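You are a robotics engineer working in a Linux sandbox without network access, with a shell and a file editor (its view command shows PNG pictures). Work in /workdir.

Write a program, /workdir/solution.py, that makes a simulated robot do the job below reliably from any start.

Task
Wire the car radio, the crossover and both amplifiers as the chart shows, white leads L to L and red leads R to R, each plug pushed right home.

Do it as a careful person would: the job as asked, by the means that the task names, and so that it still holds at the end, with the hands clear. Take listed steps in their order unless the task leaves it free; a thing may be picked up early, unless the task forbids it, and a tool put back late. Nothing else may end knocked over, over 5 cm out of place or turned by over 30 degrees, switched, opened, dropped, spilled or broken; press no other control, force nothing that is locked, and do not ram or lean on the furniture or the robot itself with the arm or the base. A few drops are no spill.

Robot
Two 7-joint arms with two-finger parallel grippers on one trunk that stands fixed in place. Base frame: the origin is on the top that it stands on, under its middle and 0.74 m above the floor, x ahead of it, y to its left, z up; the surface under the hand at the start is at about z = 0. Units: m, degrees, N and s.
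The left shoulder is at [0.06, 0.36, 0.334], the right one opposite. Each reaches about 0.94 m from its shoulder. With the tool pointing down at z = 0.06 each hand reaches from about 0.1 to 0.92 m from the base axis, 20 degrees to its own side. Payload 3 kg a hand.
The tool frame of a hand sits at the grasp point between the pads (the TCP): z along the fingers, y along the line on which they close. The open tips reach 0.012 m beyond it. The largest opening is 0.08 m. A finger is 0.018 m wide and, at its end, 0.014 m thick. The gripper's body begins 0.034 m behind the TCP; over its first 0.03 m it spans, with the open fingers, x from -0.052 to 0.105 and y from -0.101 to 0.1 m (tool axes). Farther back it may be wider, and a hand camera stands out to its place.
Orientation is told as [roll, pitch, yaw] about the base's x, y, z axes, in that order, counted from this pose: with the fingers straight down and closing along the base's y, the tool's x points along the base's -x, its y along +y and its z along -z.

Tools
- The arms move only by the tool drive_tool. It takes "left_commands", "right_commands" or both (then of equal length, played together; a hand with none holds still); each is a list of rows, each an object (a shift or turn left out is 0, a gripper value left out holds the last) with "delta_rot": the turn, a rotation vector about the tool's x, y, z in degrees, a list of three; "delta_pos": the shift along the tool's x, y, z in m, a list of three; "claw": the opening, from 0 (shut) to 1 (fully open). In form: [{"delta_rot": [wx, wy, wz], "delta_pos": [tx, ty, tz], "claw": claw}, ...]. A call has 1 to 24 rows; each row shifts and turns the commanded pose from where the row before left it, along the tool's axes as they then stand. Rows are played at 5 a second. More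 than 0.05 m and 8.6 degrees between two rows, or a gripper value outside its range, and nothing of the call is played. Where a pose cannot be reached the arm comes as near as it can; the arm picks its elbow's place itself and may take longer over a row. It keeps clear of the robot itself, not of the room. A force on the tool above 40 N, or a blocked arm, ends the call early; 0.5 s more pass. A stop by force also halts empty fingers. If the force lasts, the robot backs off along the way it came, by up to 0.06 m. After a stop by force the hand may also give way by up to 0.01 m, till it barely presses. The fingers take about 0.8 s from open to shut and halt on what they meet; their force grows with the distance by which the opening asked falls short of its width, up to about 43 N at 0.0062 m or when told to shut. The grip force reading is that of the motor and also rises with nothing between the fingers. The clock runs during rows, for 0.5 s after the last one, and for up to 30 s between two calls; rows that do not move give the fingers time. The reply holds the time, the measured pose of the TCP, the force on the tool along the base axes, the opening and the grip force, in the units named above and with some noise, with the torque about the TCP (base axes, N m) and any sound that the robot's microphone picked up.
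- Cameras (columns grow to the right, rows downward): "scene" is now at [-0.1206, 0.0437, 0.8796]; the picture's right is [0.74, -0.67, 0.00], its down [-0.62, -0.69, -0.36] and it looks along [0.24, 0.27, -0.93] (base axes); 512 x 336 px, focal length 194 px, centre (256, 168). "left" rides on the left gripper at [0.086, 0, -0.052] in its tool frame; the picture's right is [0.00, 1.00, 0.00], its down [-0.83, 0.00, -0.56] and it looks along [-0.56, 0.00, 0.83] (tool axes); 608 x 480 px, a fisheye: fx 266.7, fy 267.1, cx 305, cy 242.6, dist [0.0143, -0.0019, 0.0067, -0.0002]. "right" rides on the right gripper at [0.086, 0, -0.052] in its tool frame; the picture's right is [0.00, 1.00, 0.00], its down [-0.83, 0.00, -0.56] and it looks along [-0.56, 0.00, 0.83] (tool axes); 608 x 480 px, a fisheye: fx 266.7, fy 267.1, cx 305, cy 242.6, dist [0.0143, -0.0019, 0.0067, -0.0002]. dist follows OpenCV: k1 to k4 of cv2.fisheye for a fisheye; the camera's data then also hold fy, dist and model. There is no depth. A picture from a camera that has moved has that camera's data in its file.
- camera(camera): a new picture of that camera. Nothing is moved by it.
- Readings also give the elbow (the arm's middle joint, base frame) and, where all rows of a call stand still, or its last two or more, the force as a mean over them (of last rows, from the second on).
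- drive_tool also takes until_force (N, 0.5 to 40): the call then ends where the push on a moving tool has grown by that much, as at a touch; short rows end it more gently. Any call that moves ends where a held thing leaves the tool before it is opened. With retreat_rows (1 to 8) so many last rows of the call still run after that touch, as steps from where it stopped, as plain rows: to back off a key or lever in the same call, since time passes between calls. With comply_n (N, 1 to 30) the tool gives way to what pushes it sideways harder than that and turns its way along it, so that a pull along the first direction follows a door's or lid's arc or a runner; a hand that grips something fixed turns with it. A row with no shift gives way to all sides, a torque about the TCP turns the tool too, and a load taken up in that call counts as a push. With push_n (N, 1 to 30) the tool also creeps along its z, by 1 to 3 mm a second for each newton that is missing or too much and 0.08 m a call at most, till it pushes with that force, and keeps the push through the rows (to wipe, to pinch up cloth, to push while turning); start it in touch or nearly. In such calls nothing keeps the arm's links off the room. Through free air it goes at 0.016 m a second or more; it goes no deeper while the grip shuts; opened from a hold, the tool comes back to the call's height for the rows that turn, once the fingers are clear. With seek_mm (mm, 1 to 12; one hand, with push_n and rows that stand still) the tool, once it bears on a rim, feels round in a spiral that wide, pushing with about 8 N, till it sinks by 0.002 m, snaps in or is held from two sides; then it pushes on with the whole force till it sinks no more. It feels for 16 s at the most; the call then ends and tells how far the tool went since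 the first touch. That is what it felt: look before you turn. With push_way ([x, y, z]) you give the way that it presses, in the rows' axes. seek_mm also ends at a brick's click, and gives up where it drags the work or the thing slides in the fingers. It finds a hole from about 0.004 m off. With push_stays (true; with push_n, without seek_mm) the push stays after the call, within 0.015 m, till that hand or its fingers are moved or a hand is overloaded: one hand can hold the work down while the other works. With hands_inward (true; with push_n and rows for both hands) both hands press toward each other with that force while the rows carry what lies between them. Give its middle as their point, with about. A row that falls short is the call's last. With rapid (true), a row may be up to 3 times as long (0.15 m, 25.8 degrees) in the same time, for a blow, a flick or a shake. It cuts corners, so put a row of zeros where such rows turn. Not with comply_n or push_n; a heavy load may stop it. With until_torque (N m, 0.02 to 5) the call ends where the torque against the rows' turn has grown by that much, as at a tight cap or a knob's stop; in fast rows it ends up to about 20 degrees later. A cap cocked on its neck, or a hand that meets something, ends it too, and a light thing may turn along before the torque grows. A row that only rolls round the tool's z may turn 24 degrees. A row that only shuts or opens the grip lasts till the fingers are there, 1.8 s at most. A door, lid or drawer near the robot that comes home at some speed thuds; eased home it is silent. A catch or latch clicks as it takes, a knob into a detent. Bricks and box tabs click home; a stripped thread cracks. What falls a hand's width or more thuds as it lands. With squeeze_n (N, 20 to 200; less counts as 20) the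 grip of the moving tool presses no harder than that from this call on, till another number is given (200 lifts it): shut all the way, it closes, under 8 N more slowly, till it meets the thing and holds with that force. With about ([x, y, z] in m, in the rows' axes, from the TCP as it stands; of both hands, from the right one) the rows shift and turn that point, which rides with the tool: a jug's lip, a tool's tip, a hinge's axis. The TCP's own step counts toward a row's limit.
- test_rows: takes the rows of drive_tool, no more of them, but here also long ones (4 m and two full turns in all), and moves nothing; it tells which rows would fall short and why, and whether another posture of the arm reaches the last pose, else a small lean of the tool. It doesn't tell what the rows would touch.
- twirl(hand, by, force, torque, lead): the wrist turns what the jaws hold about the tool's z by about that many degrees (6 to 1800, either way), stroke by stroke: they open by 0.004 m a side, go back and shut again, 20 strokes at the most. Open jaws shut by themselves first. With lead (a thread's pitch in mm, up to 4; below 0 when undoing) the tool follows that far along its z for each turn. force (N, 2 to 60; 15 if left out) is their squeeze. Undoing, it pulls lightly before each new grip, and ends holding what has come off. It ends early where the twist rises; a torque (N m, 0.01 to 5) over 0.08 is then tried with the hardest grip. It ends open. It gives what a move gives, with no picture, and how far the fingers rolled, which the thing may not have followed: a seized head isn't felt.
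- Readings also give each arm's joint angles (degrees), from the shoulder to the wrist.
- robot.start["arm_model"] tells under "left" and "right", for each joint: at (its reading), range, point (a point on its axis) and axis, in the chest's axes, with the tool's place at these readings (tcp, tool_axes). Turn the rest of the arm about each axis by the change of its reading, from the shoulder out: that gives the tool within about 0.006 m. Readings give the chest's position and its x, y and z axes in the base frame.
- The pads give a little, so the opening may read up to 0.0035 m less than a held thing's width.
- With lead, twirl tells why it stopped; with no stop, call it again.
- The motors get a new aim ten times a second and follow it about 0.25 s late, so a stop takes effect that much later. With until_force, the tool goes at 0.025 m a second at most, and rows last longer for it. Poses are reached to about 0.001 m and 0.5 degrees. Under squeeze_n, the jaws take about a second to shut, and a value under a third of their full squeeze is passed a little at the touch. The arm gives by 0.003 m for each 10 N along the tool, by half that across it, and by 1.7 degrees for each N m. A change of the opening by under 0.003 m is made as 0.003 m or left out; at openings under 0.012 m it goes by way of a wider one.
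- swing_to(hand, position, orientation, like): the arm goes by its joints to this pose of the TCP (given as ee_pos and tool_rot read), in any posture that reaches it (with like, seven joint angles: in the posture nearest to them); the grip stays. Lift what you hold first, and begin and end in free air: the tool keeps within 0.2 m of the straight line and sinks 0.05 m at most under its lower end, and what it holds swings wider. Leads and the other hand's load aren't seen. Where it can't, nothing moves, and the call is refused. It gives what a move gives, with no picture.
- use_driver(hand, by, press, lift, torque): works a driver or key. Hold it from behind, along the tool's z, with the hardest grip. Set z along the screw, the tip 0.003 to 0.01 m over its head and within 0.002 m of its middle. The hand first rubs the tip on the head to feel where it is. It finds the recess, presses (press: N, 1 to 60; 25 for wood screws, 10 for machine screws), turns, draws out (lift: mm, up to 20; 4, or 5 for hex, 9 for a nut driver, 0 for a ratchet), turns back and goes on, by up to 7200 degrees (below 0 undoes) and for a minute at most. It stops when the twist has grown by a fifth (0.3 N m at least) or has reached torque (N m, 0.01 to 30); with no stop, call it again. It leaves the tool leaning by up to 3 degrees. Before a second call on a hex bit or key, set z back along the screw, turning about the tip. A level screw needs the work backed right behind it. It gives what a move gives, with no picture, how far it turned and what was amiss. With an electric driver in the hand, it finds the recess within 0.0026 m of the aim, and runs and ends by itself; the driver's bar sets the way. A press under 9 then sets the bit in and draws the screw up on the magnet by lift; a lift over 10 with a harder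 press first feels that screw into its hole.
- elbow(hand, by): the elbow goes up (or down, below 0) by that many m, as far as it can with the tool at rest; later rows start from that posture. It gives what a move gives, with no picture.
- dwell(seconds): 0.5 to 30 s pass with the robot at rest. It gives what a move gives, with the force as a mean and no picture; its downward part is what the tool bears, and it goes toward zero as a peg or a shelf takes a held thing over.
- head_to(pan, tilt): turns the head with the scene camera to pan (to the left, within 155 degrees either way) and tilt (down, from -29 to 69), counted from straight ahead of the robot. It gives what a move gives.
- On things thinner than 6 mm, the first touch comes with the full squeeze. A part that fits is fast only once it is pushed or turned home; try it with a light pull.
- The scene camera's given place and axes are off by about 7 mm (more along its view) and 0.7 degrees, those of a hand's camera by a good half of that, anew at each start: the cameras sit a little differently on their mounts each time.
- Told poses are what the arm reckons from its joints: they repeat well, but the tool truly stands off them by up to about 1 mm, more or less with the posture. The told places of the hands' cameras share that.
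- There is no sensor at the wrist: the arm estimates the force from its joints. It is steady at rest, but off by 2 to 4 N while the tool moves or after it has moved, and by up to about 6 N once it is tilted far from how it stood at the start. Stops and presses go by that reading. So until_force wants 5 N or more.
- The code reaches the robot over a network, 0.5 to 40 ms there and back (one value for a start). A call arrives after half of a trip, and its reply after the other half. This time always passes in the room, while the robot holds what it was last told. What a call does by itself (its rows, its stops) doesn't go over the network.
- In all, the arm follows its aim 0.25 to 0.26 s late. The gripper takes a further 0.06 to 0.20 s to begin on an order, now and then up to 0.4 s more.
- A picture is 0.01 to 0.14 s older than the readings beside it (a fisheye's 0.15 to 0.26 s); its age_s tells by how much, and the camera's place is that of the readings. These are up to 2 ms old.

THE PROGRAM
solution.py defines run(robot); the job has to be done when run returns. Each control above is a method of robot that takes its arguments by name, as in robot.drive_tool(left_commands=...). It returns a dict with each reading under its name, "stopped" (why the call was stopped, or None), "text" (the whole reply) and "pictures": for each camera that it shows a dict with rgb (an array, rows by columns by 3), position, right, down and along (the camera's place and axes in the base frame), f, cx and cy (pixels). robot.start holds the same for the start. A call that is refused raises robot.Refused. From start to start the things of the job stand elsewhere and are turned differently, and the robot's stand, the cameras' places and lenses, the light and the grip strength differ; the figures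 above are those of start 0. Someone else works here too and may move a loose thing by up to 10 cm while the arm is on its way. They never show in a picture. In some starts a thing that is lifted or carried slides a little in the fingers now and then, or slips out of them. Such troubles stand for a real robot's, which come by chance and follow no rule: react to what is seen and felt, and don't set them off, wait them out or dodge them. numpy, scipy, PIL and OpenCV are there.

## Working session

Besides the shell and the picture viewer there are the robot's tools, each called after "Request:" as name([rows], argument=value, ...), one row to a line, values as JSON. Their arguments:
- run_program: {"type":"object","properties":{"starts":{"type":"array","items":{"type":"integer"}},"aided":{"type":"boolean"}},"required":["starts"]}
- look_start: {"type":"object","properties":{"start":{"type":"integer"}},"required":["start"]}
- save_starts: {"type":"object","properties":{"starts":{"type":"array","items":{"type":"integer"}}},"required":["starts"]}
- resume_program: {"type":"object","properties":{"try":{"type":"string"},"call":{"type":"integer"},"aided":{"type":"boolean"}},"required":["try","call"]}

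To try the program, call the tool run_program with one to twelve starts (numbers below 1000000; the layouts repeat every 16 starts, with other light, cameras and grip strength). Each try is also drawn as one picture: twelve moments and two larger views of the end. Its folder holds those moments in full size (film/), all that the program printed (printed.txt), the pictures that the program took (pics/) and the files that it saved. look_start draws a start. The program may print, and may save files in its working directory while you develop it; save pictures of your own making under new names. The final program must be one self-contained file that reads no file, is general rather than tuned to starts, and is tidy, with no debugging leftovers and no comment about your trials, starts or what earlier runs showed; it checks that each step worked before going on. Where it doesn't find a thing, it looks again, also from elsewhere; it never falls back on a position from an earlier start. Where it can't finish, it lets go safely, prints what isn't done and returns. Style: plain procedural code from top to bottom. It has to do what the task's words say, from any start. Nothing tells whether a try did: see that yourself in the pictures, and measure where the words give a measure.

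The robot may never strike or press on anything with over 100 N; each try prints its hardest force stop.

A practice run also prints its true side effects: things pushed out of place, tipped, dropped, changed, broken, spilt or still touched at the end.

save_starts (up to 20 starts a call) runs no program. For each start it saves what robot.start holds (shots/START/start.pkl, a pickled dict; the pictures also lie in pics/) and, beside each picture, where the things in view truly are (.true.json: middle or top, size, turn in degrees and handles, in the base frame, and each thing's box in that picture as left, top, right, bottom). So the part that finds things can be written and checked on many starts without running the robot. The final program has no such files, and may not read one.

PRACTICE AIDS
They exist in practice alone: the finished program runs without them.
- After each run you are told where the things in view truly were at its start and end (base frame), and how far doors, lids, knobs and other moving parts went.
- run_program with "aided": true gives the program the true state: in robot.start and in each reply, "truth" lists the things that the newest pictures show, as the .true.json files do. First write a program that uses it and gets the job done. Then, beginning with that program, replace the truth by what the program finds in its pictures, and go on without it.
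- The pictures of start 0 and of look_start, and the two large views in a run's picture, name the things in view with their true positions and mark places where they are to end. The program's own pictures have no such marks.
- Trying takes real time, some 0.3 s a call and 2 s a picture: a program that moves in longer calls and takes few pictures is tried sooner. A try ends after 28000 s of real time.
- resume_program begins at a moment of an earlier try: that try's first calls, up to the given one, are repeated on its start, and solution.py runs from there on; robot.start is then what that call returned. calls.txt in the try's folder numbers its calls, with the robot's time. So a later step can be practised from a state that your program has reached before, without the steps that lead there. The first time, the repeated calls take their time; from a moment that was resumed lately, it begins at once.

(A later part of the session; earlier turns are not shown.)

```bash
cd /workdir && ls && wc -l src/*.py && cat dev/build.sh && cat src/10_head.py src/20_motion.py
```

```text
__pycache__
dev
pics
runs
shots
solution.py
src
src_v1
src_v2
src_v3
start0
tmp
   62 src/10_head.py
  136 src/20_motion.py
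   50 src/30_camera.py
  121 src/40_units.py
  282 src/50_leads.py
   91 src/60_looking.py
  383 src/70_planning.py
  380 src/80_acting.py
 1505 total
#!/bin/bash
cd /workdir; cat src/*.py "$@" > solution.py; python3 -m py_compile solution.py
"""Wire the car radio, the crossover and both amplifiers with the six audio leads.

The hand cameras are calibrated on the sockets. Then, again and again, the table is
surveyed, the leads are traced, and one plug is carried to its socket and pushed home.
A plug that cannot be taken where it lies is first drawn into the open.

Poses are [x, y, z, roll, pitch, yaw] and the spots of plugs and cords are [x, y, z, yaw],
in the base frame, in metres and degrees. A socket is (pair, colour).
"""
import itertools

import cv2
import numpy as np
from scipy.optimize import least_squares, minimize
from scipy.spatial.transform import Rotation

HANDS = ("left", "right")
COLOURS = ("white", "red")

# The chart: which pair of sockets is joined to which. White is L, red is R.
CHART = (("low", "bass"), ("high", "treble"), ("radio", "in"))

# The units: depth, width and height, and the middle of each socket pair along the front.
UNITS = {
    "radio": {"size": (0.150, 0.172, 0.050), "pairs": {"radio": 0.0}},
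    "crossover": {"size": (0.100, 0.246, 0.050), "pairs": {"in": 0.082, "high": 0.0, "low": -0.082}},
    "treble": {"size": (0.130, 0.136, 0.050), "pairs": {"treble": 0.0}},
    "bass": {"size": (0.160, 0.190, 0.056), "pairs": {"bass": 0.0}},
}
SOCKET_SIDE = {"white": 0.018, "red": -0.018}
SOCKET_HEIGHT = 0.032
CROSSOVER_TO_WALL = 0.522
CROSSOVER_TO_EDGE = 0.69

# The leads. A plug's place is the middle of its body.
PLUG_RADIUS = 0.006
RADIUS = {"plug": PLUG_RADIUS, "cord": 0.002}
RAISED = 0.018
BODY_TO_TIP = 0.025
BODY_TO_MOUTH = 0.016
CORD_LENGTH = 0.435
CORD_STEP = 0.005
CORD_HEIGHTS = np.arange(0.002, 0.069, 0.003)
LOST_CORD = 80.0

# The robot.
SHOULDER = {"left": np.array([0.06, 0.36]), "right": np.array([0.06, -0.36])}
SHOULDER_HEIGHT = 0.334
HEAD_POST = np.array([-0.01, 0.0])
SIDE = {"left": 1, "right": -1}
OTHER = {"left": "right", "right": "left"}
FINGERS_DOWN = np.diag([-1.0, 1.0, -1.0])
OPENING = {"plug": 0.022, "cord": 0.016}
TABLE_CLEARANCE = {"plug": 0.0015, "cord": 0.0005}
HELD_WIDTH = {"plug": (0.009, 0.0125), "cord": (0.002, 0.0042)}
SET_DOWN_HEIGHT = {"plug": 0.021, "cord": 0.027}
HOVER_HEIGHT = 0.09
TUG_LIMIT = 15.0
MOST_ROUNDS = 90

# What the program knows so far; filled in by run().
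S = {}

# ---------------------------------------------------------------- moving

def wrap(angle):
    return (angle + 180.0) % 360.0 - 180.0


def unit_vector(yaw):
    return np.stack([np.cos(np.radians(yaw)), np.sin(np.radians(yaw))], axis=-1)


def heading_of(vector):
    return np.degrees(np.arctan2(vector[..., 1], vector[..., 0]))


def axes_of(pose):
    return Rotation.from_euler("xyz", pose[..., 3:], degrees=True).as_matrix() @ FINGERS_DOWN


def wrist_middle(hand, place):
    """The yaw at which the last joint stands in the middle of its range."""
    return heading_of(place[..., :2] - SHOULDER[hand]) - 45.0 * SIDE[hand]


def make_pose(hand, place, yaw=0.0, pitch=0.0, roll=0.0):
    """A pose whose yaw is counted the way round that the wrist can turn."""
    middle = wrist_middle(hand, np.asarray(place))
    return np.array([*place, roll, pitch, middle + wrap(yaw - middle)], float)


def listen(reply):
    """Note the sounds in a reply. A pop tells that some plug has come loose, so that none is sure any more."""
    S["heard"] += str(reply.get("heard") or "")
    if "pop" in str(reply.get("heard")):
        S["sure"].clear()
    return reply


def keep(reply):
    S["reply"] = listen(reply)
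    return reply


def reading(hand, name):
    return S["reply"][f"{hand}_{name}"]


def pose_of(hand):
    roll, pitch, yaw = reading(hand, "tool_rot")
    return make_pose(hand, reading(hand, "ee_pos"), yaw, pitch, roll)


def raised(pose, height):
    return np.array([pose[0], pose[1], height, *pose[3:]])


def flange_of(poses):
    return poses[..., :3] - 0.21 * axes_of(poses)[..., 2]


def front_line():
    return min(unit[0] for unit in S["units"].values())


def wall_line():
    """The y of the wall on the left; it is not known before the units are found."""
    return S["units"]["crossover"][1] + CROSSOVER_TO_WALL if S["units"] else np.inf


def edge_line():
    """The y of the table's edge on the right."""
    return S["units"]["crossover"][1] - CROSSOVER_TO_EDGE


def in_the_open(hand, pose):
    """The nearest pose at which the hand can turn freely, away from the fronts, the head's post, the arms' bases and the wall."""
    pose = np.array(pose, float)
    if pose[2] < 0.07:
        pose[0] = min(pose[0], front_line() - 0.047)
    lean = flange_of(pose)[:2] - pose[:2]
    for centre, radius in ((HEAD_POST, 0.19), (SHOULDER[OTHER[hand]] - lean, 0.21), (SHOULDER[hand] - lean, 0.306)):
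        offset = pose[:2] - centre
        pose[:2] = centre + offset * max(1.0, radius / np.linalg.norm(offset))
    limit = wall_line() - 0.12 - max(lean[1], 0.0)
    if pose[1] > limit:
        pose[:2] = max(pose[0], centre[0] + np.sqrt(max(radius ** 2 - (limit - centre[1]) ** 2, 0.0))), limit
    return pose


def route(hand, start, goal):
    """Poses that lead from one pose to another through the open."""
    first, last = in_the_open(hand, start), in_the_open(hand, goal)
    count = int(np.linalg.norm(last[:2] - first[:2]) / 0.11) + 1
    return [in_the_open(hand, first + (last - first) * k / count) for k in range(count + 1)] + [goal]


def rows_through(hand, poses, step, turn):
    """Rows that lead from where the hand stands through these poses."""
    rows, last = [], pose_of(hand)
    for goal in poses:
        change = goal - last
        count = int(np.ceil(max(np.linalg.norm(change[:3]) / step, np.abs(change[3:]).sum() / turn) - 1e-4))
        for k in range(count):
            before, after = axes_of(last + change * k / count), axes_of(last + change * (k + 1) / count)
            rows.append({"delta_pos": (before.T @ change[:3] / count).tolist(),
                         "delta_rot": Rotation.from_matrix(before.T @ after).as_rotvec(degrees=True).tolist()})
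        last = goal
    return rows or [{}]


def drive(hand, rows, **options):
    """Play the rows; True if nothing stopped them."""
    for first in range(0, len(rows), 24):
        if keep(S["robot"].drive_tool(**{f"{hand}_commands": rows[first:first + 24]}, **options))["stopped"]:
            return False
    return True


def move(hand, poses, step=0.045, opening=None, **options):
    """Go through the poses; True if the hand arrived."""
    rows = rows_through(hand, poses, step, 8.3)
    if opening is not None:
        rows[0]["claw"] = opening / 0.08
    unstopped = drive(hand, rows, **options)
    miss = pose_of(hand) - poses[-1]
    return unstopped and np.linalg.norm(miss[:3]) < 0.008 and np.abs(wrap(miss[3:])).max() < 3.0


def in_reach(hand, poses):
    """Ask the robot whether it can go through the poses from where it stands."""
    rows = rows_through(hand, poses, 0.25, 90.0)[:24]
    try:
        return "fall short" not in listen(S["robot"].test_rows(**{f"{hand}_commands": rows}))["text"]
    except S["robot"].Refused:
        return False
```

```bash
cd /workdir && cat src/30_camera.py src/40_units.py
```

```text
# ---------------------------------------------------------------- pictures

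def remounted(picture, error):
    """The picture with its camera shifted and turned (in its own axes) by the mount's error."""
    axes = picture["told_axes"]
    return dict(picture, position=picture["told_position"] + axes @ error[:3],
                axes=axes @ Rotation.from_rotvec(error[3:]).as_matrix())


def prepared(raw, camera):
    picture = {"rgb": np.asarray(raw["rgb"])[..., :3], "camera": camera,
               "told_position": np.asarray(raw["position"], float),
               "told_axes": np.stack([raw["right"], raw["down"], raw["along"]], axis=1),
               "focal": np.array([raw["f"], raw.get("fy", raw["f"])]),
               "centre": np.array([raw["cx"], raw["cy"]]),
               "dist": np.asarray(raw["dist"]) if raw.get("model") == "fisheye" else None}
    return remounted(picture, S["mount"][camera])


def photograph(hand):
    """A picture from a hand's camera, taken once the arm has come to rest."""
    keep(S["robot"].dwell(seconds=0.5))
    picture = prepared(listen(S["robot"].camera(camera=hand))["pictures"][hand], hand)
    picture["pose"] = pose_of(hand)
    return picture


def project(picture, points):
    local = (np.asarray(points) - picture["position"]) @ picture["axes"]
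    if picture["dist"] is None:
        return picture["centre"] + picture["focal"] * local[..., :2] / np.maximum(local[..., 2:], 1e-6)
    radius = np.hypot(local[..., 0], local[..., 1]) + 1e-12
    angle = np.arctan2(radius, local[..., 2])
    bent = angle * np.polyval([*picture["dist"][::-1], 1.0], angle ** 2)
    return picture["centre"] + picture["focal"] * local[..., :2] * (bent / radius)[..., None]


def sample(picture, points, image=None):
    """The picture's colours at a grid of points in the room."""
    pixels = project(picture, points).astype(np.float32)
    image = picture["rgb"] if image is None else image
    return cv2.remap(image, pixels[..., 0], pixels[..., 1], cv2.INTER_CUBIC).astype(np.float32)


def level_grid(corner, shape, pitch, height):
    """Points of a level plane; rows run along x and columns along y."""
    rows, columns = np.indices(shape)
    return np.stack([corner[0] + rows * pitch, corner[1] + columns * pitch, np.full(shape, height)], axis=-1)


# ---------------------------------------------------------------- the units and their sockets

def top_colour(unit, rgb):
    """Where the picture has the colour of this unit's top."""
    red, green, blue = np.moveaxis(cv2.GaussianBlur(rgb, (0, 0), 1.0) + 4.0, -1, 0)
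    if unit == "crossover":
        return (blue > 1.2 * red) & (blue > 1.05 * green)
    if unit == "treble":
        return (red > 1.6 * green) & (blue > 0.65 * green)
    if unit == "bass":
        return (red > 1.02 * green) & (red < 1.6 * green) & (green > 1.3 * blue)
    return (red > 0.97 * green) & (red < 1.35 * green) & (blue > 0.75 * green) & (blue < 1.15 * green) & (green > 20)


def find_top(unit, pictures, corner, extent):
    """The middle of the unit's front edge, sought in a level window, or None."""
    depth, width, height = UNITS[unit]["size"]
    pitch = 0.002
    grid = level_grid(corner, (int(extent[0] / pitch), int(extent[1] / pitch)), pitch, height)
    inner = (int(width / pitch) | 1, int(depth / pitch) | 1)
    outer = (inner[0] + 12, inner[1] + 12)
    best, place = 0.25, None
    for picture in pictures:
        mask = top_colour(unit, sample(picture, grid)).astype(np.float32)
        on, around = (cv2.boxFilter(mask, -1, size, normalize=False, borderType=cv2.BORDER_CONSTANT)
                      for size in (inner, outer))
        score = on / np.prod(inner) - 0.5 * (around - on) / (np.prod(outer) - np.prod(inner))
        slant = np.abs(grid[..., 1] - picture["position"][1]) / picture["position"][2]
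        _, value, _, (column, row) = cv2.minMaxLoc(score / (1.0 + 0.5 * slant ** 2))
        if value > best:
            best, place = value, np.array([grid[row, column, 0] - depth / 2, grid[row, column, 1], 0.0])
    return place


def socket_place(socket, units=None):
    """The mouth of a socket, given as (pair, colour), and the yaw of a plug that stands in it."""
    pair, colour = socket
    unit = next(name for name in UNITS if pair in UNITS[name]["pairs"])
    x, y, yaw = (units or S["units"])[unit]
    side = (UNITS[unit]["pairs"][pair] + SOCKET_SIDE[colour]) * unit_vector(yaw + 90.0)
    return np.array([x + side[0], y + side[1], SOCKET_HEIGHT]), yaw


def ring_match(picture, place, yaw, colour, sideways, upward):
    """How well a ring matches round this place on a front: scores, and the points they belong to."""
    pitch, half = 0.0004, 30
    ups, sides = (np.arange(-half - int(reach / pitch), half + int(reach / pitch) + 1) * pitch
                  for reach in (upward, sideways))
    points = place + sides[None, :, None] * [*unit_vector(yaw + 90.0), 0.0] + ups[:, None, None] * [0.0, 0.0, 1.0]
    rgb = sample(picture, points)
    strength = rgb[..., 0] - rgb[..., 1] if colour == "red" else rgb.min(axis=-1)
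    radius = np.hypot(*np.mgrid[-half:half + 1, -half:half + 1]) * pitch
    ring = cv2.GaussianBlur(((radius < 0.008) & (radius > 0.0025)).astype(np.float32), (0, 0), 1.3)
    return cv2.matchTemplate(strength, ring, cv2.TM_CCOEFF_NORMED), points[half:-half, half:-half]


def find_ring(picture, place, yaw, colour, search):
    """The middle of the socket's ring close to this place, or None."""
    match, points = ring_match(picture, place, yaw, colour, search, search)
    _, value, _, (column, row) = cv2.minMaxLoc(match)
    if value < 0.78 or not (0 < row < match.shape[0] - 1 and 0 < column < match.shape[1] - 1):
        return None
    up, side = ((line[0] - line[2]) / (2 * (line[0] - 2 * line[1] + line[2]) - 1e-9)
                for line in (match[row - 1:row + 2, column], match[row, column - 1:column + 2]))
    return points[row, column] + up * (points[1, 0] - points[0, 0]) + side * (points[0, 1] - points[0, 0])


def front_shift(picture, sockets, search):
    """The level shift that lays a unit's sockets best onto the rings in the picture."""
    best, shift = -1.0, None
    for ahead in np.arange(-search, search + 0.001, 0.003):
        total = 0.0
        for socket in sockets:
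            place, yaw = socket_place(socket)
            match, points = ring_match(picture, place + [ahead, 0, 0], yaw, socket[1], search, 0.0013)
            total = total + match.max(axis=0)
        if total.max() > best:
            best, shift = total.max(), points[len(points) // 2, total.argmax()] - place
    return shift


def ring_sightings(pictures, search):
    """Every ring that the pictures show from close by, with its pixel."""
    sightings = []
    for picture, unit in itertools.product(pictures, UNITS):
        picture = remounted(picture, S["mount"][picture["camera"]])
        sockets = [socket for socket in itertools.product(UNITS[unit]["pairs"], COLOURS)
                   if np.linalg.norm(socket_place((socket[0], "red"))[0] - picture["position"]) < 0.28]
        shift = front_shift(picture, sockets, search) if sockets and search else 0.0
        for socket in sockets:
            place, yaw = socket_place(socket)
            ring = find_ring(picture, place + shift, yaw, socket[1], 0.005)
            if ring is not None:
                sightings.append((picture, socket, project(picture, ring)))
    return sightings


def adjust(sightings):
    """Fit the units' places and the hand cameras' mounts to the sighted rings."""
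    rough = np.concatenate([S["units"][unit] for unit in UNITS])
    spread = np.array([0.02, 0.02, 1.5] * len(UNITS) + [0.004, 0.004, 0.006, 0.007, 0.007, 0.007] * 2)
    expected = np.concatenate([rough * np.tile([1, 1, 0], len(UNITS)), np.zeros(12)])

    def unpack(values):
        return dict(zip(UNITS, values[:-12].reshape(-1, 3))), dict(zip(HANDS, values[-12:].reshape(2, 6)))

    def misses(values):
        units, mounts = unpack(values)
        seen = [project(remounted(picture, mounts[picture["camera"]]), socket_place(socket, units)[0]) - pixel
                for picture, socket, pixel in sightings]
        return np.concatenate([*seen, 0.4 * (values - expected) / spread])

    first = np.concatenate([rough, *(S["mount"][hand] for hand in HANDS)])
    fit = least_squares(misses, first, loss="soft_l1", f_scale=0.6, x_scale=spread, max_nfev=30)
    units, mounts = unpack(fit.x)
    S["units"].update(units)
    S["mount"].update(mounts)
    errors = np.linalg.norm(fit.fun[:2 * len(sightings)].reshape(-1, 2), axis=1)
    return [sighting for sighting, error in zip(sightings, errors) if error < 1.5]
```

```bash
cd /workdir && diff src/50_leads.py tmp/50_new.py; cat tmp/50_new.py
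```

```text
216c216
<     """For pairs of these ends the likeliest cord between them, as (cost, path from the first to the second).
---
>     """For pairs of these numbered ends the likeliest cord between them, as (cost, path from the first to the second).
221c221
<     for first, end in enumerate(ends):
---
>     for first, end in ends.items():
225c225
<         for second, other in enumerate(ends):
---
>         for second, other in ends.items():
264a265,270
> def ranked_pairings(ends, links):
>     """All ways to pair the six ends, each with its cost, the best first."""
>     return sorted((sum(links.get(pair, (LOST_CORD,))[0] + unlikeness(ends.get(pair[0]), ends.get(pair[1])) for pair in pairs), pairs)
>                   for pairs in pairings(list(range(6))))
> 
> 
266,267c272,276
<     """The leads, each with its two ends. An end has a spot, a cord and perhaps a socket; it is None if it was not seen."""
<     leads = []
---
>     """The leads, each with its two ends. An end has a spot, a cord and perhaps a socket; it is None if it was not seen.
> 
>     Cords that are not plain are traced a second time, with the plain ones taken off the map.
>     """
>     leads, corner = [], views[0]["corner"]
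270,274c279,287
<         ends += [{"spot": spot, "socket": None} for spot in loose_plugs(views, colour)]
<         links = cord_links(cord_costs(views, colour), views[0]["corner"], ends)
<         ends += [None] * (6 - len(ends))
<         ranked = sorted((sum(links.get(pair, (LOST_CORD,))[0] + unlikeness(ends[pair[0]], ends[pair[1]])
<                              for pair in pairs), pairs) for pairs in pairings(list(range(6))))
---
>         ends = dict(enumerate(ends + [{"spot": spot, "socket": None} for spot in loose_plugs(views, colour)]))
>         costs = cord_costs(views, colour)
>         links = cord_links(costs, corner, ends)
>         plain = [pair for pair in ranked_pairings(ends, links)[0][1] if links.get(pair, (LOST_CORD,))[0] < PLAIN_CORD]
>         if 0 < len(plain) < 3:
>             costs = np.maximum(costs, 1.0 * drawn(views, [links[pair][1] for pair in plain], 7))
>             second_try = cord_links(costs, corner, {key: end for key, end in ends.items() if key not in sum(plain, ())})
>             links.update({pair: link for pair, link in second_try.items() if link[0] < links.get(pair, (LOST_CORD,))[0]})
>         ranked = ranked_pairings(ends, links)
280c293
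<             leads.append({"colour": colour, "ends": (ends[first], ends[second]), "margin": rival - ranked[0][0],
---
>             leads.append({"colour": colour, "ends": (ends.get(first), ends.get(second)), "margin": rival - ranked[0][0],


# ---------------------------------------------------------------- maps of the table

def ramp(values, low, high):
    return np.clip((values - low) / (high - low), 0.0, 1.0)


def table_view(picture, corner, extent):
    """A map of the table, a millimetre to the pixel, of what looks white, red or golden against it."""
    rows = int(1000 * min(extent[0], front_line() + 0.012 - corner[0]))
    grid = level_grid(corner, (rows, int(1000 * extent[1])), 0.001, PLUG_RADIUS)
    rgb = np.clip(sample(picture, grid), 0, 255)
    bare = rgb[:int(1000 * (front_line() - 0.003 - corner[0]))].astype(np.uint8)
    table = cv2.medianBlur(np.pad(bare, ((0, 40), (0, 0), (0, 0)), mode="reflect"), 45)[:rows]
    red, green, blue = np.moveaxis(np.log((cv2.GaussianBlur(rgb, (0, 0), 0.7) + 5.0) / (table + 5.0)), -1, 0)
    seen = rgb.max(axis=-1) > 4
    sight = picture["position"][:2] - grid[..., :2]
    for shoulder in SHOULDER.values():
        towards = shoulder - grid[..., :2]
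        share = np.clip((towards * sight).sum(-1) / ((sight ** 2).sum(-1) + 1e-9), 0.0, 1.0)
        seen &= np.linalg.norm(towards - share[..., None] * sight, axis=-1) > 0.085
    seen &= (grid[..., 0] < front_line()) | (table.max(axis=-1) > 25)
    maps = {"red": ramp(red - green, 0.28, 0.6),
            "white": ramp(green + 0.6 * np.minimum(red - green, 0.2), 0.16, 0.52) * ramp(green - blue, 0.2, 0.05),
            "gold": ramp(green - blue, 0.08, 0.28) * ramp(red, 0.05, 0.3),
            "weight": (0.3 / np.linalg.norm(grid - picture["position"], axis=-1)) ** 3}
    view = {name: (values * seen).astype(np.float32) for name, values in maps.items()}
    view["clutter"] = np.minimum(view["red"] + view["white"] + view["gold"], 1.0)
    view.update(corner=np.asarray(corner), camera=picture["position"], picture=picture)
    return view


def read_map(image, corner, points):
    """The values of a map at these points."""
    cells = ((points[..., :2] - corner) * 1000.0).astype(np.float32)
    flat = cells.reshape(-1, cells.shape[-2], 2)
    values = [cv2.remap(image, part[..., 1], part[..., 0], cv2.INTER_LINEAR)
              for part in np.split(flat, range(30000, len(flat), 30000))]
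    return np.concatenate(values).reshape(cells.shape[:-1])


def look_up(view, layer, points):
    """What one of the view's maps shows along the lines of sight through these points in the room."""
    camera = view["camera"]
    return read_map(view[layer], view["corner"], camera + (points - camera) * (camera[2] - PLUG_RADIUS) / (camera[2] - points[..., 2:]))


def level_map(views, layer, height):
    """A map of how far all views agree that there is something of this layer at this height."""
    total, weight = 0.02, 0.05
    for view in views:
        scale = (view["camera"][2] - PLUG_RADIUS) / (view["camera"][2] - height)
        row, column = (view["camera"][:2] - view["corner"]) * 1000.0 * (1.0 - scale)
        values, weights = (cv2.warpAffine(view[name], np.array([[scale, 0, column], [0, scale, row]]), view[name].shape[::-1],
                                          flags=cv2.INTER_LINEAR | cv2.WARP_INVERSE_MAP) for name in (layer, "weight"))
        total, weight = total + values * weights, weight + weights
    return total / weight


def patch(spots, ahead, aside):
    """For each spot the points that lie so many millimetres ahead of it and beside it."""
    ahead, aside = (0.001 * values.ravel() for values in np.meshgrid(ahead, aside))
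    forward = unit_vector(spots[:, 3])[:, None]
    points = np.repeat(spots[:, None, :3], len(ahead), axis=1)
    points[..., :2] += forward * ahead[:, None] + forward[..., ::-1] * [-1, 1] * aside[:, None]
    return points


# ---------------------------------------------------------------- finding the plugs

def plug_score(view, colour, spots):
    """How much each spot looks like the middle of a plug's body: about 1 for a plain one."""
    def mean(layer, ahead, aside):
        return look_up(view, layer, patch(spots, ahead, aside)).mean(axis=1)

    along = (-10.5, -7, -3.5, 0, 3.5, 7, 10.5)
    return (mean(colour, along, (-4.5, -2, 2, 4.5)) - 0.5 * mean(colour, along, (-8.5, 8.5))
            - 0.5 * mean(colour, (14, 17, 21, 25), (-4.5, -2, 2, 4.5)) - 0.3 * mean(colour, (-15, -18), (-6, 6))
            + 0.3 * mean(colour, (-15, -19, -23), (-1, 1)) + 0.6 * mean("gold", (13.5, 15.5, 18, 21), (-2.5, 0, 2.5))
            - 0.3)


def joint_score(views, colour, spots):
    """The plug score over all views, in which the near ones count most."""
    weights = [look_up(view, "weight", spots[:, None, :3])[:, 0] for view in views]
    return sum(weight * plug_score(view, colour, spots) for view, weight in zip(views, weights)) / (sum(weights) + 0.01)


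def settled(views, colour, spot, rise):
    """The spot close to this one that looks most like a plug, and its score."""
    steps = np.array(list(itertools.product(range(-2, 3), range(-2, 3), (-rise, 0.0, rise) if rise else (0.0,), range(-2, 3))))
    for size in (1.0, 0.4):
        near = spot + size * steps * [0.0007, 0.0007, 1.0, 3.0]
        scores = joint_score(views, colour, near)
        spot = near[scores.argmax()]
    return spot, scores.max()


def same_plug(spots, spot):
    """Whether the spots lie on the plug at this spot."""
    offset = spots[..., :2] - spot[:2]
    return ((np.abs(offset @ unit_vector(spot[3])) < 0.022) & (np.abs(offset @ unit_vector(spot[3] + 90.0)) < 0.009)
            & (np.abs(spots[..., 2] - spot[2]) < 0.014))


def plugs_in_view(view, colour):
    """The spots at which one view shows a plug, taken to lie on the table."""
    thick = np.argwhere(cv2.GaussianBlur(view[colour], (0, 0), 3.5)[::2, ::2] > 0.62) * 0.002 + view["corner"]
    spots = np.column_stack([np.repeat(thick, 30, axis=0), np.full(30 * len(thick), PLUG_RADIUS),
                             np.tile(np.arange(0.0, 360.0, 12.0), len(thick))])
    scores = plug_score(view, colour, spots) if len(spots) else np.zeros(0)
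    found = []
    while len(scores) and scores.max() > 0.35:
        found.append(spots[scores.argmax()])
        scores[same_plug(spots, found[-1])] = 0.0
    return found


def on_sight_line(view, spot, heights):
    """The spots at these heights that the view shows in the same place as this one."""
    shares = (view["camera"][2] - heights) / (view["camera"][2] - spot[2])
    return np.column_stack([view["camera"] + shares[:, None] * (spot[:3] - view["camera"]), np.full(len(heights), spot[3])])


def standing_spot(socket):
    """The spot of a plug that is home in this socket."""
    place, yaw = socket_place(socket)
    return np.array([*(place[:2] - BODY_TO_MOUTH * unit_vector(yaw)), place[2], yaw])


def is_plausible(views, spot, score):
    """Whether a loose plug can be at this spot. A faint one above the table has to show its gold, or it is a crossing of cords."""
    if spot[0] > front_line() - 0.002 and spot[2] < 0.05 or min(np.linalg.norm(spot[:2] - base) for base in SHOULDER.values()) < 0.1:
        return False
    gold = np.mean([look_up(view, "gold", patch(spot[None], (13.5, 15.5, 18, 21), (-2.5, 0, 2.5))) for view in views])
    return score > (0.33 if spot[2] < 0.02 or gold > 0.02 else 0.65)


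def loose_plugs(views, colour):
    """The spots of the plugs of this colour that are not in a socket, the plainest first."""
    found = []
    heights = np.arange(PLUG_RADIUS, 0.065, 0.002)
    for view in views:
        for spot in plugs_in_view(view, colour):
            if abs(spot[1] - view["camera"][1]) < 0.40:
                line = on_sight_line(view, spot, heights)
                found.append(settled(views, colour, line[(joint_score(views, colour, line) - 3.0 * heights).argmax()], 0.002))
    standing = [standing_spot(socket) for socket in S["plugged"] if socket[1] == colour]
    plugs = list(standing)
    for spot, score in sorted(found, key=lambda item: -item[1]):
        if not any(same_plug(spot, other) for other in plugs) and is_plausible(views, spot, score):
            plugs.append(spot)
    return plugs[len(standing):6]


def seat_gap(views, socket):
    """How far the plug in this socket stands out beyond home, or None if there is none in it."""
    spot, colour = standing_spot(socket), socket[1]
    body = patch(spot[None], range(-14, -1, 2), (-4, -2, 2, 4))
    weights = [look_up(view, "weight", body).mean() for view in views]
    if sum(weight * look_up(view, colour, body).mean() for view, weight in zip(views, weights)) < 0.5 * sum(weights):
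        return None
    along, edges = np.arange(-4.0, 20.0, 0.25), 0.0
    for view, weight in zip(views, weights):
        strip = sample(view["picture"], patch(spot[None], along, (-3, -1, 1, 3)).reshape(4, -1, 3)).mean(axis=0)
        signal = strip[:, 0] - strip[:, 1] if colour == "red" else strip[:, 2]
        edges = edges + weight ** 2 * np.correlate(signal, [1.0] * 12 + [-1.0] * 12) / (np.median(signal[:40]) + 5.0)
    return 0.001 * (13.5 - along[12 + edges.argmax()])


# ---------------------------------------------------------------- tracing the cords

def cord_costs(views, colour):
    """For every height a map of what it costs a cord of this colour to run through a place."""
    other = COLOURS[colour == COLOURS[0]]
    for view in views:
        view["likely"] = cv2.GaussianBlur(np.maximum(view[colour], 0.55 * view[other]), (0, 0), 1.0)
    return np.array([2.0 * ramp(level_map(views, "likely", height), 0.8, 0.0) ** 1.5 + 2.0 * height for height in CORD_HEIGHTS])


def follow_cord(costs, corner, start):
    """Beam search along a cord: for every step the likeliest ends, their costs and their parents."""
    turns, rises = (values.ravel() for values in np.meshgrid([0.0, 3, -3, 7, -7, 12, -12, 20, -20, 34, -34], [0, -1, 1]))
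    level_step = CORD_HEIGHTS[1] - CORD_HEIGHTS[0]
    strides = np.sqrt(CORD_STEP ** 2 - (0.7 * rises * level_step) ** 2)
    ends, totals, bends, steps = start[None], np.zeros(1), np.zeros(1), []
    for _ in range(int(1.15 * CORD_LENGTH / CORD_STEP)):
        yaws = ends[:, 3:] + turns
        grown = np.column_stack([(ends[:, None, :2] + strides[:, None] * unit_vector(yaws)).reshape(-1, 2),
                                 np.clip(ends[:, 2:3] + rises * level_step, CORD_HEIGHTS[0], CORD_HEIGHTS[-1]).ravel(), yaws.ravel()])
        cells = np.rint((grown[:, [2, 0, 1]] - [CORD_HEIGHTS[0], *corner]) / [level_step, 0.001, 0.001]).astype(int)
        seen = costs.ravel()[np.ravel_multi_index(cells.T, costs.shape, mode="clip")]
        sums = seen + (totals[:, None] + 0.12 * (turns / 15) ** 2 + 0.25 * ((turns - bends[:, None]) / 10) ** 2 + 0.1 * np.abs(rises)).ravel()
        order = np.argsort(sums)[:3000]
        kept = order[np.sort(np.unique(np.floor(grown[order] / [0.003, 0.002, 0.005, 9.0]) @ [1e8, 1e5, 1e3, 1.0], return_index=True)[1])[:500]]
        ends, totals, bends = grown[kept], sums[kept], turns[kept % len(turns)]
        steps.append((ends, totals, kept // len(turns)))
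    return steps


def cord_path(steps, last, index):
    path = []
    for ends, _, parents in steps[last::-1]:
        path.append(ends[index])
        index = parents[index]
    return np.array(path[::-1])


def cord_start(spot):
    """Where the cord leaves the plug at this spot, and its heading there."""
    return np.array([*(spot[:2] - 0.018 * unit_vector(spot[3])), spot[2], spot[3] + 180.0])


def cord_links(costs, corner, ends):
    """For pairs of these numbered ends the likeliest cord between them, as (cost, path from the first to the second).

    Each end is also given as much of its cord as is plain to see.
    """
    links = {}
    for first, end in ends.items():
        steps = follow_cord(costs, corner, cord_start(end["spot"]))
        sure = [step for step, (_, totals, _) in enumerate(steps[:int(CORD_LENGTH / CORD_STEP)]) if totals[0] < 6 + 0.35 * step]
        end["cord"] = cord_path(steps, max(sure, default=0), 0)
        for second, other in ends.items():
            goal = cord_start(other["spot"])
            for step in range(int(0.8 * CORD_LENGTH / CORD_STEP), len(steps) * (second != first)):
                tips, totals, _ = steps[step]
                sums = (totals + (((tips[:, :3] - goal[:3]) / [0.004, 0.004, 0.008]) ** 2).sum(axis=1)
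                        + (wrap(tips[:, 3] - goal[3] + 180.0) / 20) ** 2 + (((step + 1) * CORD_STEP - CORD_LENGTH) / 0.012) ** 2)
                if sums.min() < links.get((first, second), (LOST_CORD,))[0]:
                    path = cord_path(steps, step, sums.argmin())
                    links[first, second] = sums.min(), path
                    links[second, first] = sums.min(), path[::-1] + [0.0, 0.0, 0.0, 180.0]
    return links


def pairings(items):
    if not items:
        yield []
    for k in range(1, len(items)):
        for rest in pairings(items[1:k] + items[k + 1:]):
            yield [(items[0], items[k])] + rest


def partner_of(socket):
    return next((link[link[0] == socket[0]], socket[1]) for link in CHART if socket[0] in link)


def unlikeness(first, second):
    """What speaks against two ends being of one lead, apart from the cords."""
    cost = 0.0
    for end, other in ((first, second), (second, first)):
        if end and end["socket"]:
            partner = partner_of(end["socket"])
            if (other and other["socket"]) != (partner if partner in S["plugged"] else None):
                cost += 20.0
    if first and second:
        now = np.array([first["spot"][:2], second["spot"][:2]])
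        if any(np.abs(now - before).max() < 0.008 or np.abs(now[::-1] - before).max() < 0.008 for before in S["pairs seen"]):
            cost -= 20.0
    return cost


def ranked_pairings(ends, links):
    """All ways to pair the six ends, each with its cost, the best first."""
    return sorted((sum(links.get(pair, (LOST_CORD,))[0] + unlikeness(ends.get(pair[0]), ends.get(pair[1])) for pair in pairs), pairs)
                  for pairs in pairings(list(range(6))))


def trace_leads(views):
    """The leads, each with its two ends. An end has a spot, a cord and perhaps a socket; it is None if it was not seen.

    Cords that are not plain are traced a second time, with the plain ones taken off the map.
    """
    leads, corner = [], views[0]["corner"]
    for colour in COLOURS:
        ends = [{"spot": standing_spot(socket), "socket": socket} for socket in S["plugged"] if socket[1] == colour]
        ends = dict(enumerate(ends + [{"spot": spot, "socket": None} for spot in loose_plugs(views, colour)]))
        costs = cord_costs(views, colour)
        links = cord_links(costs, corner, ends)
        plain = [pair for pair in ranked_pairings(ends, links)[0][1] if links.get(pair, (LOST_CORD,))[0] < PLAIN_CORD]
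        if 0 < len(plain) < 3:
            costs = np.maximum(costs, 1.0 * drawn(views, [links[pair][1] for pair in plain], 7))
            second_try = cord_links(costs, corner, {key: end for key, end in ends.items() if key not in sum(plain, ())})
            links.update({pair: link for pair, link in second_try.items() if link[0] < links.get(pair, (LOST_CORD,))[0]})
        ranked = ranked_pairings(ends, links)
        for first, second in ranked[0][1]:
            for pair in ((first, second), (second, first)):
                if pair in links:
                    ends[pair[0]]["cord"] = links[pair][1]
            rival = min(cost for cost, pairs in ranked if (first, second) not in pairs)
            leads.append({"colour": colour, "ends": (ends.get(first), ends.get(second)), "margin": rival - ranked[0][0],
                          "cost": links.get((first, second), (LOST_CORD,))[0]})
    return leads
```

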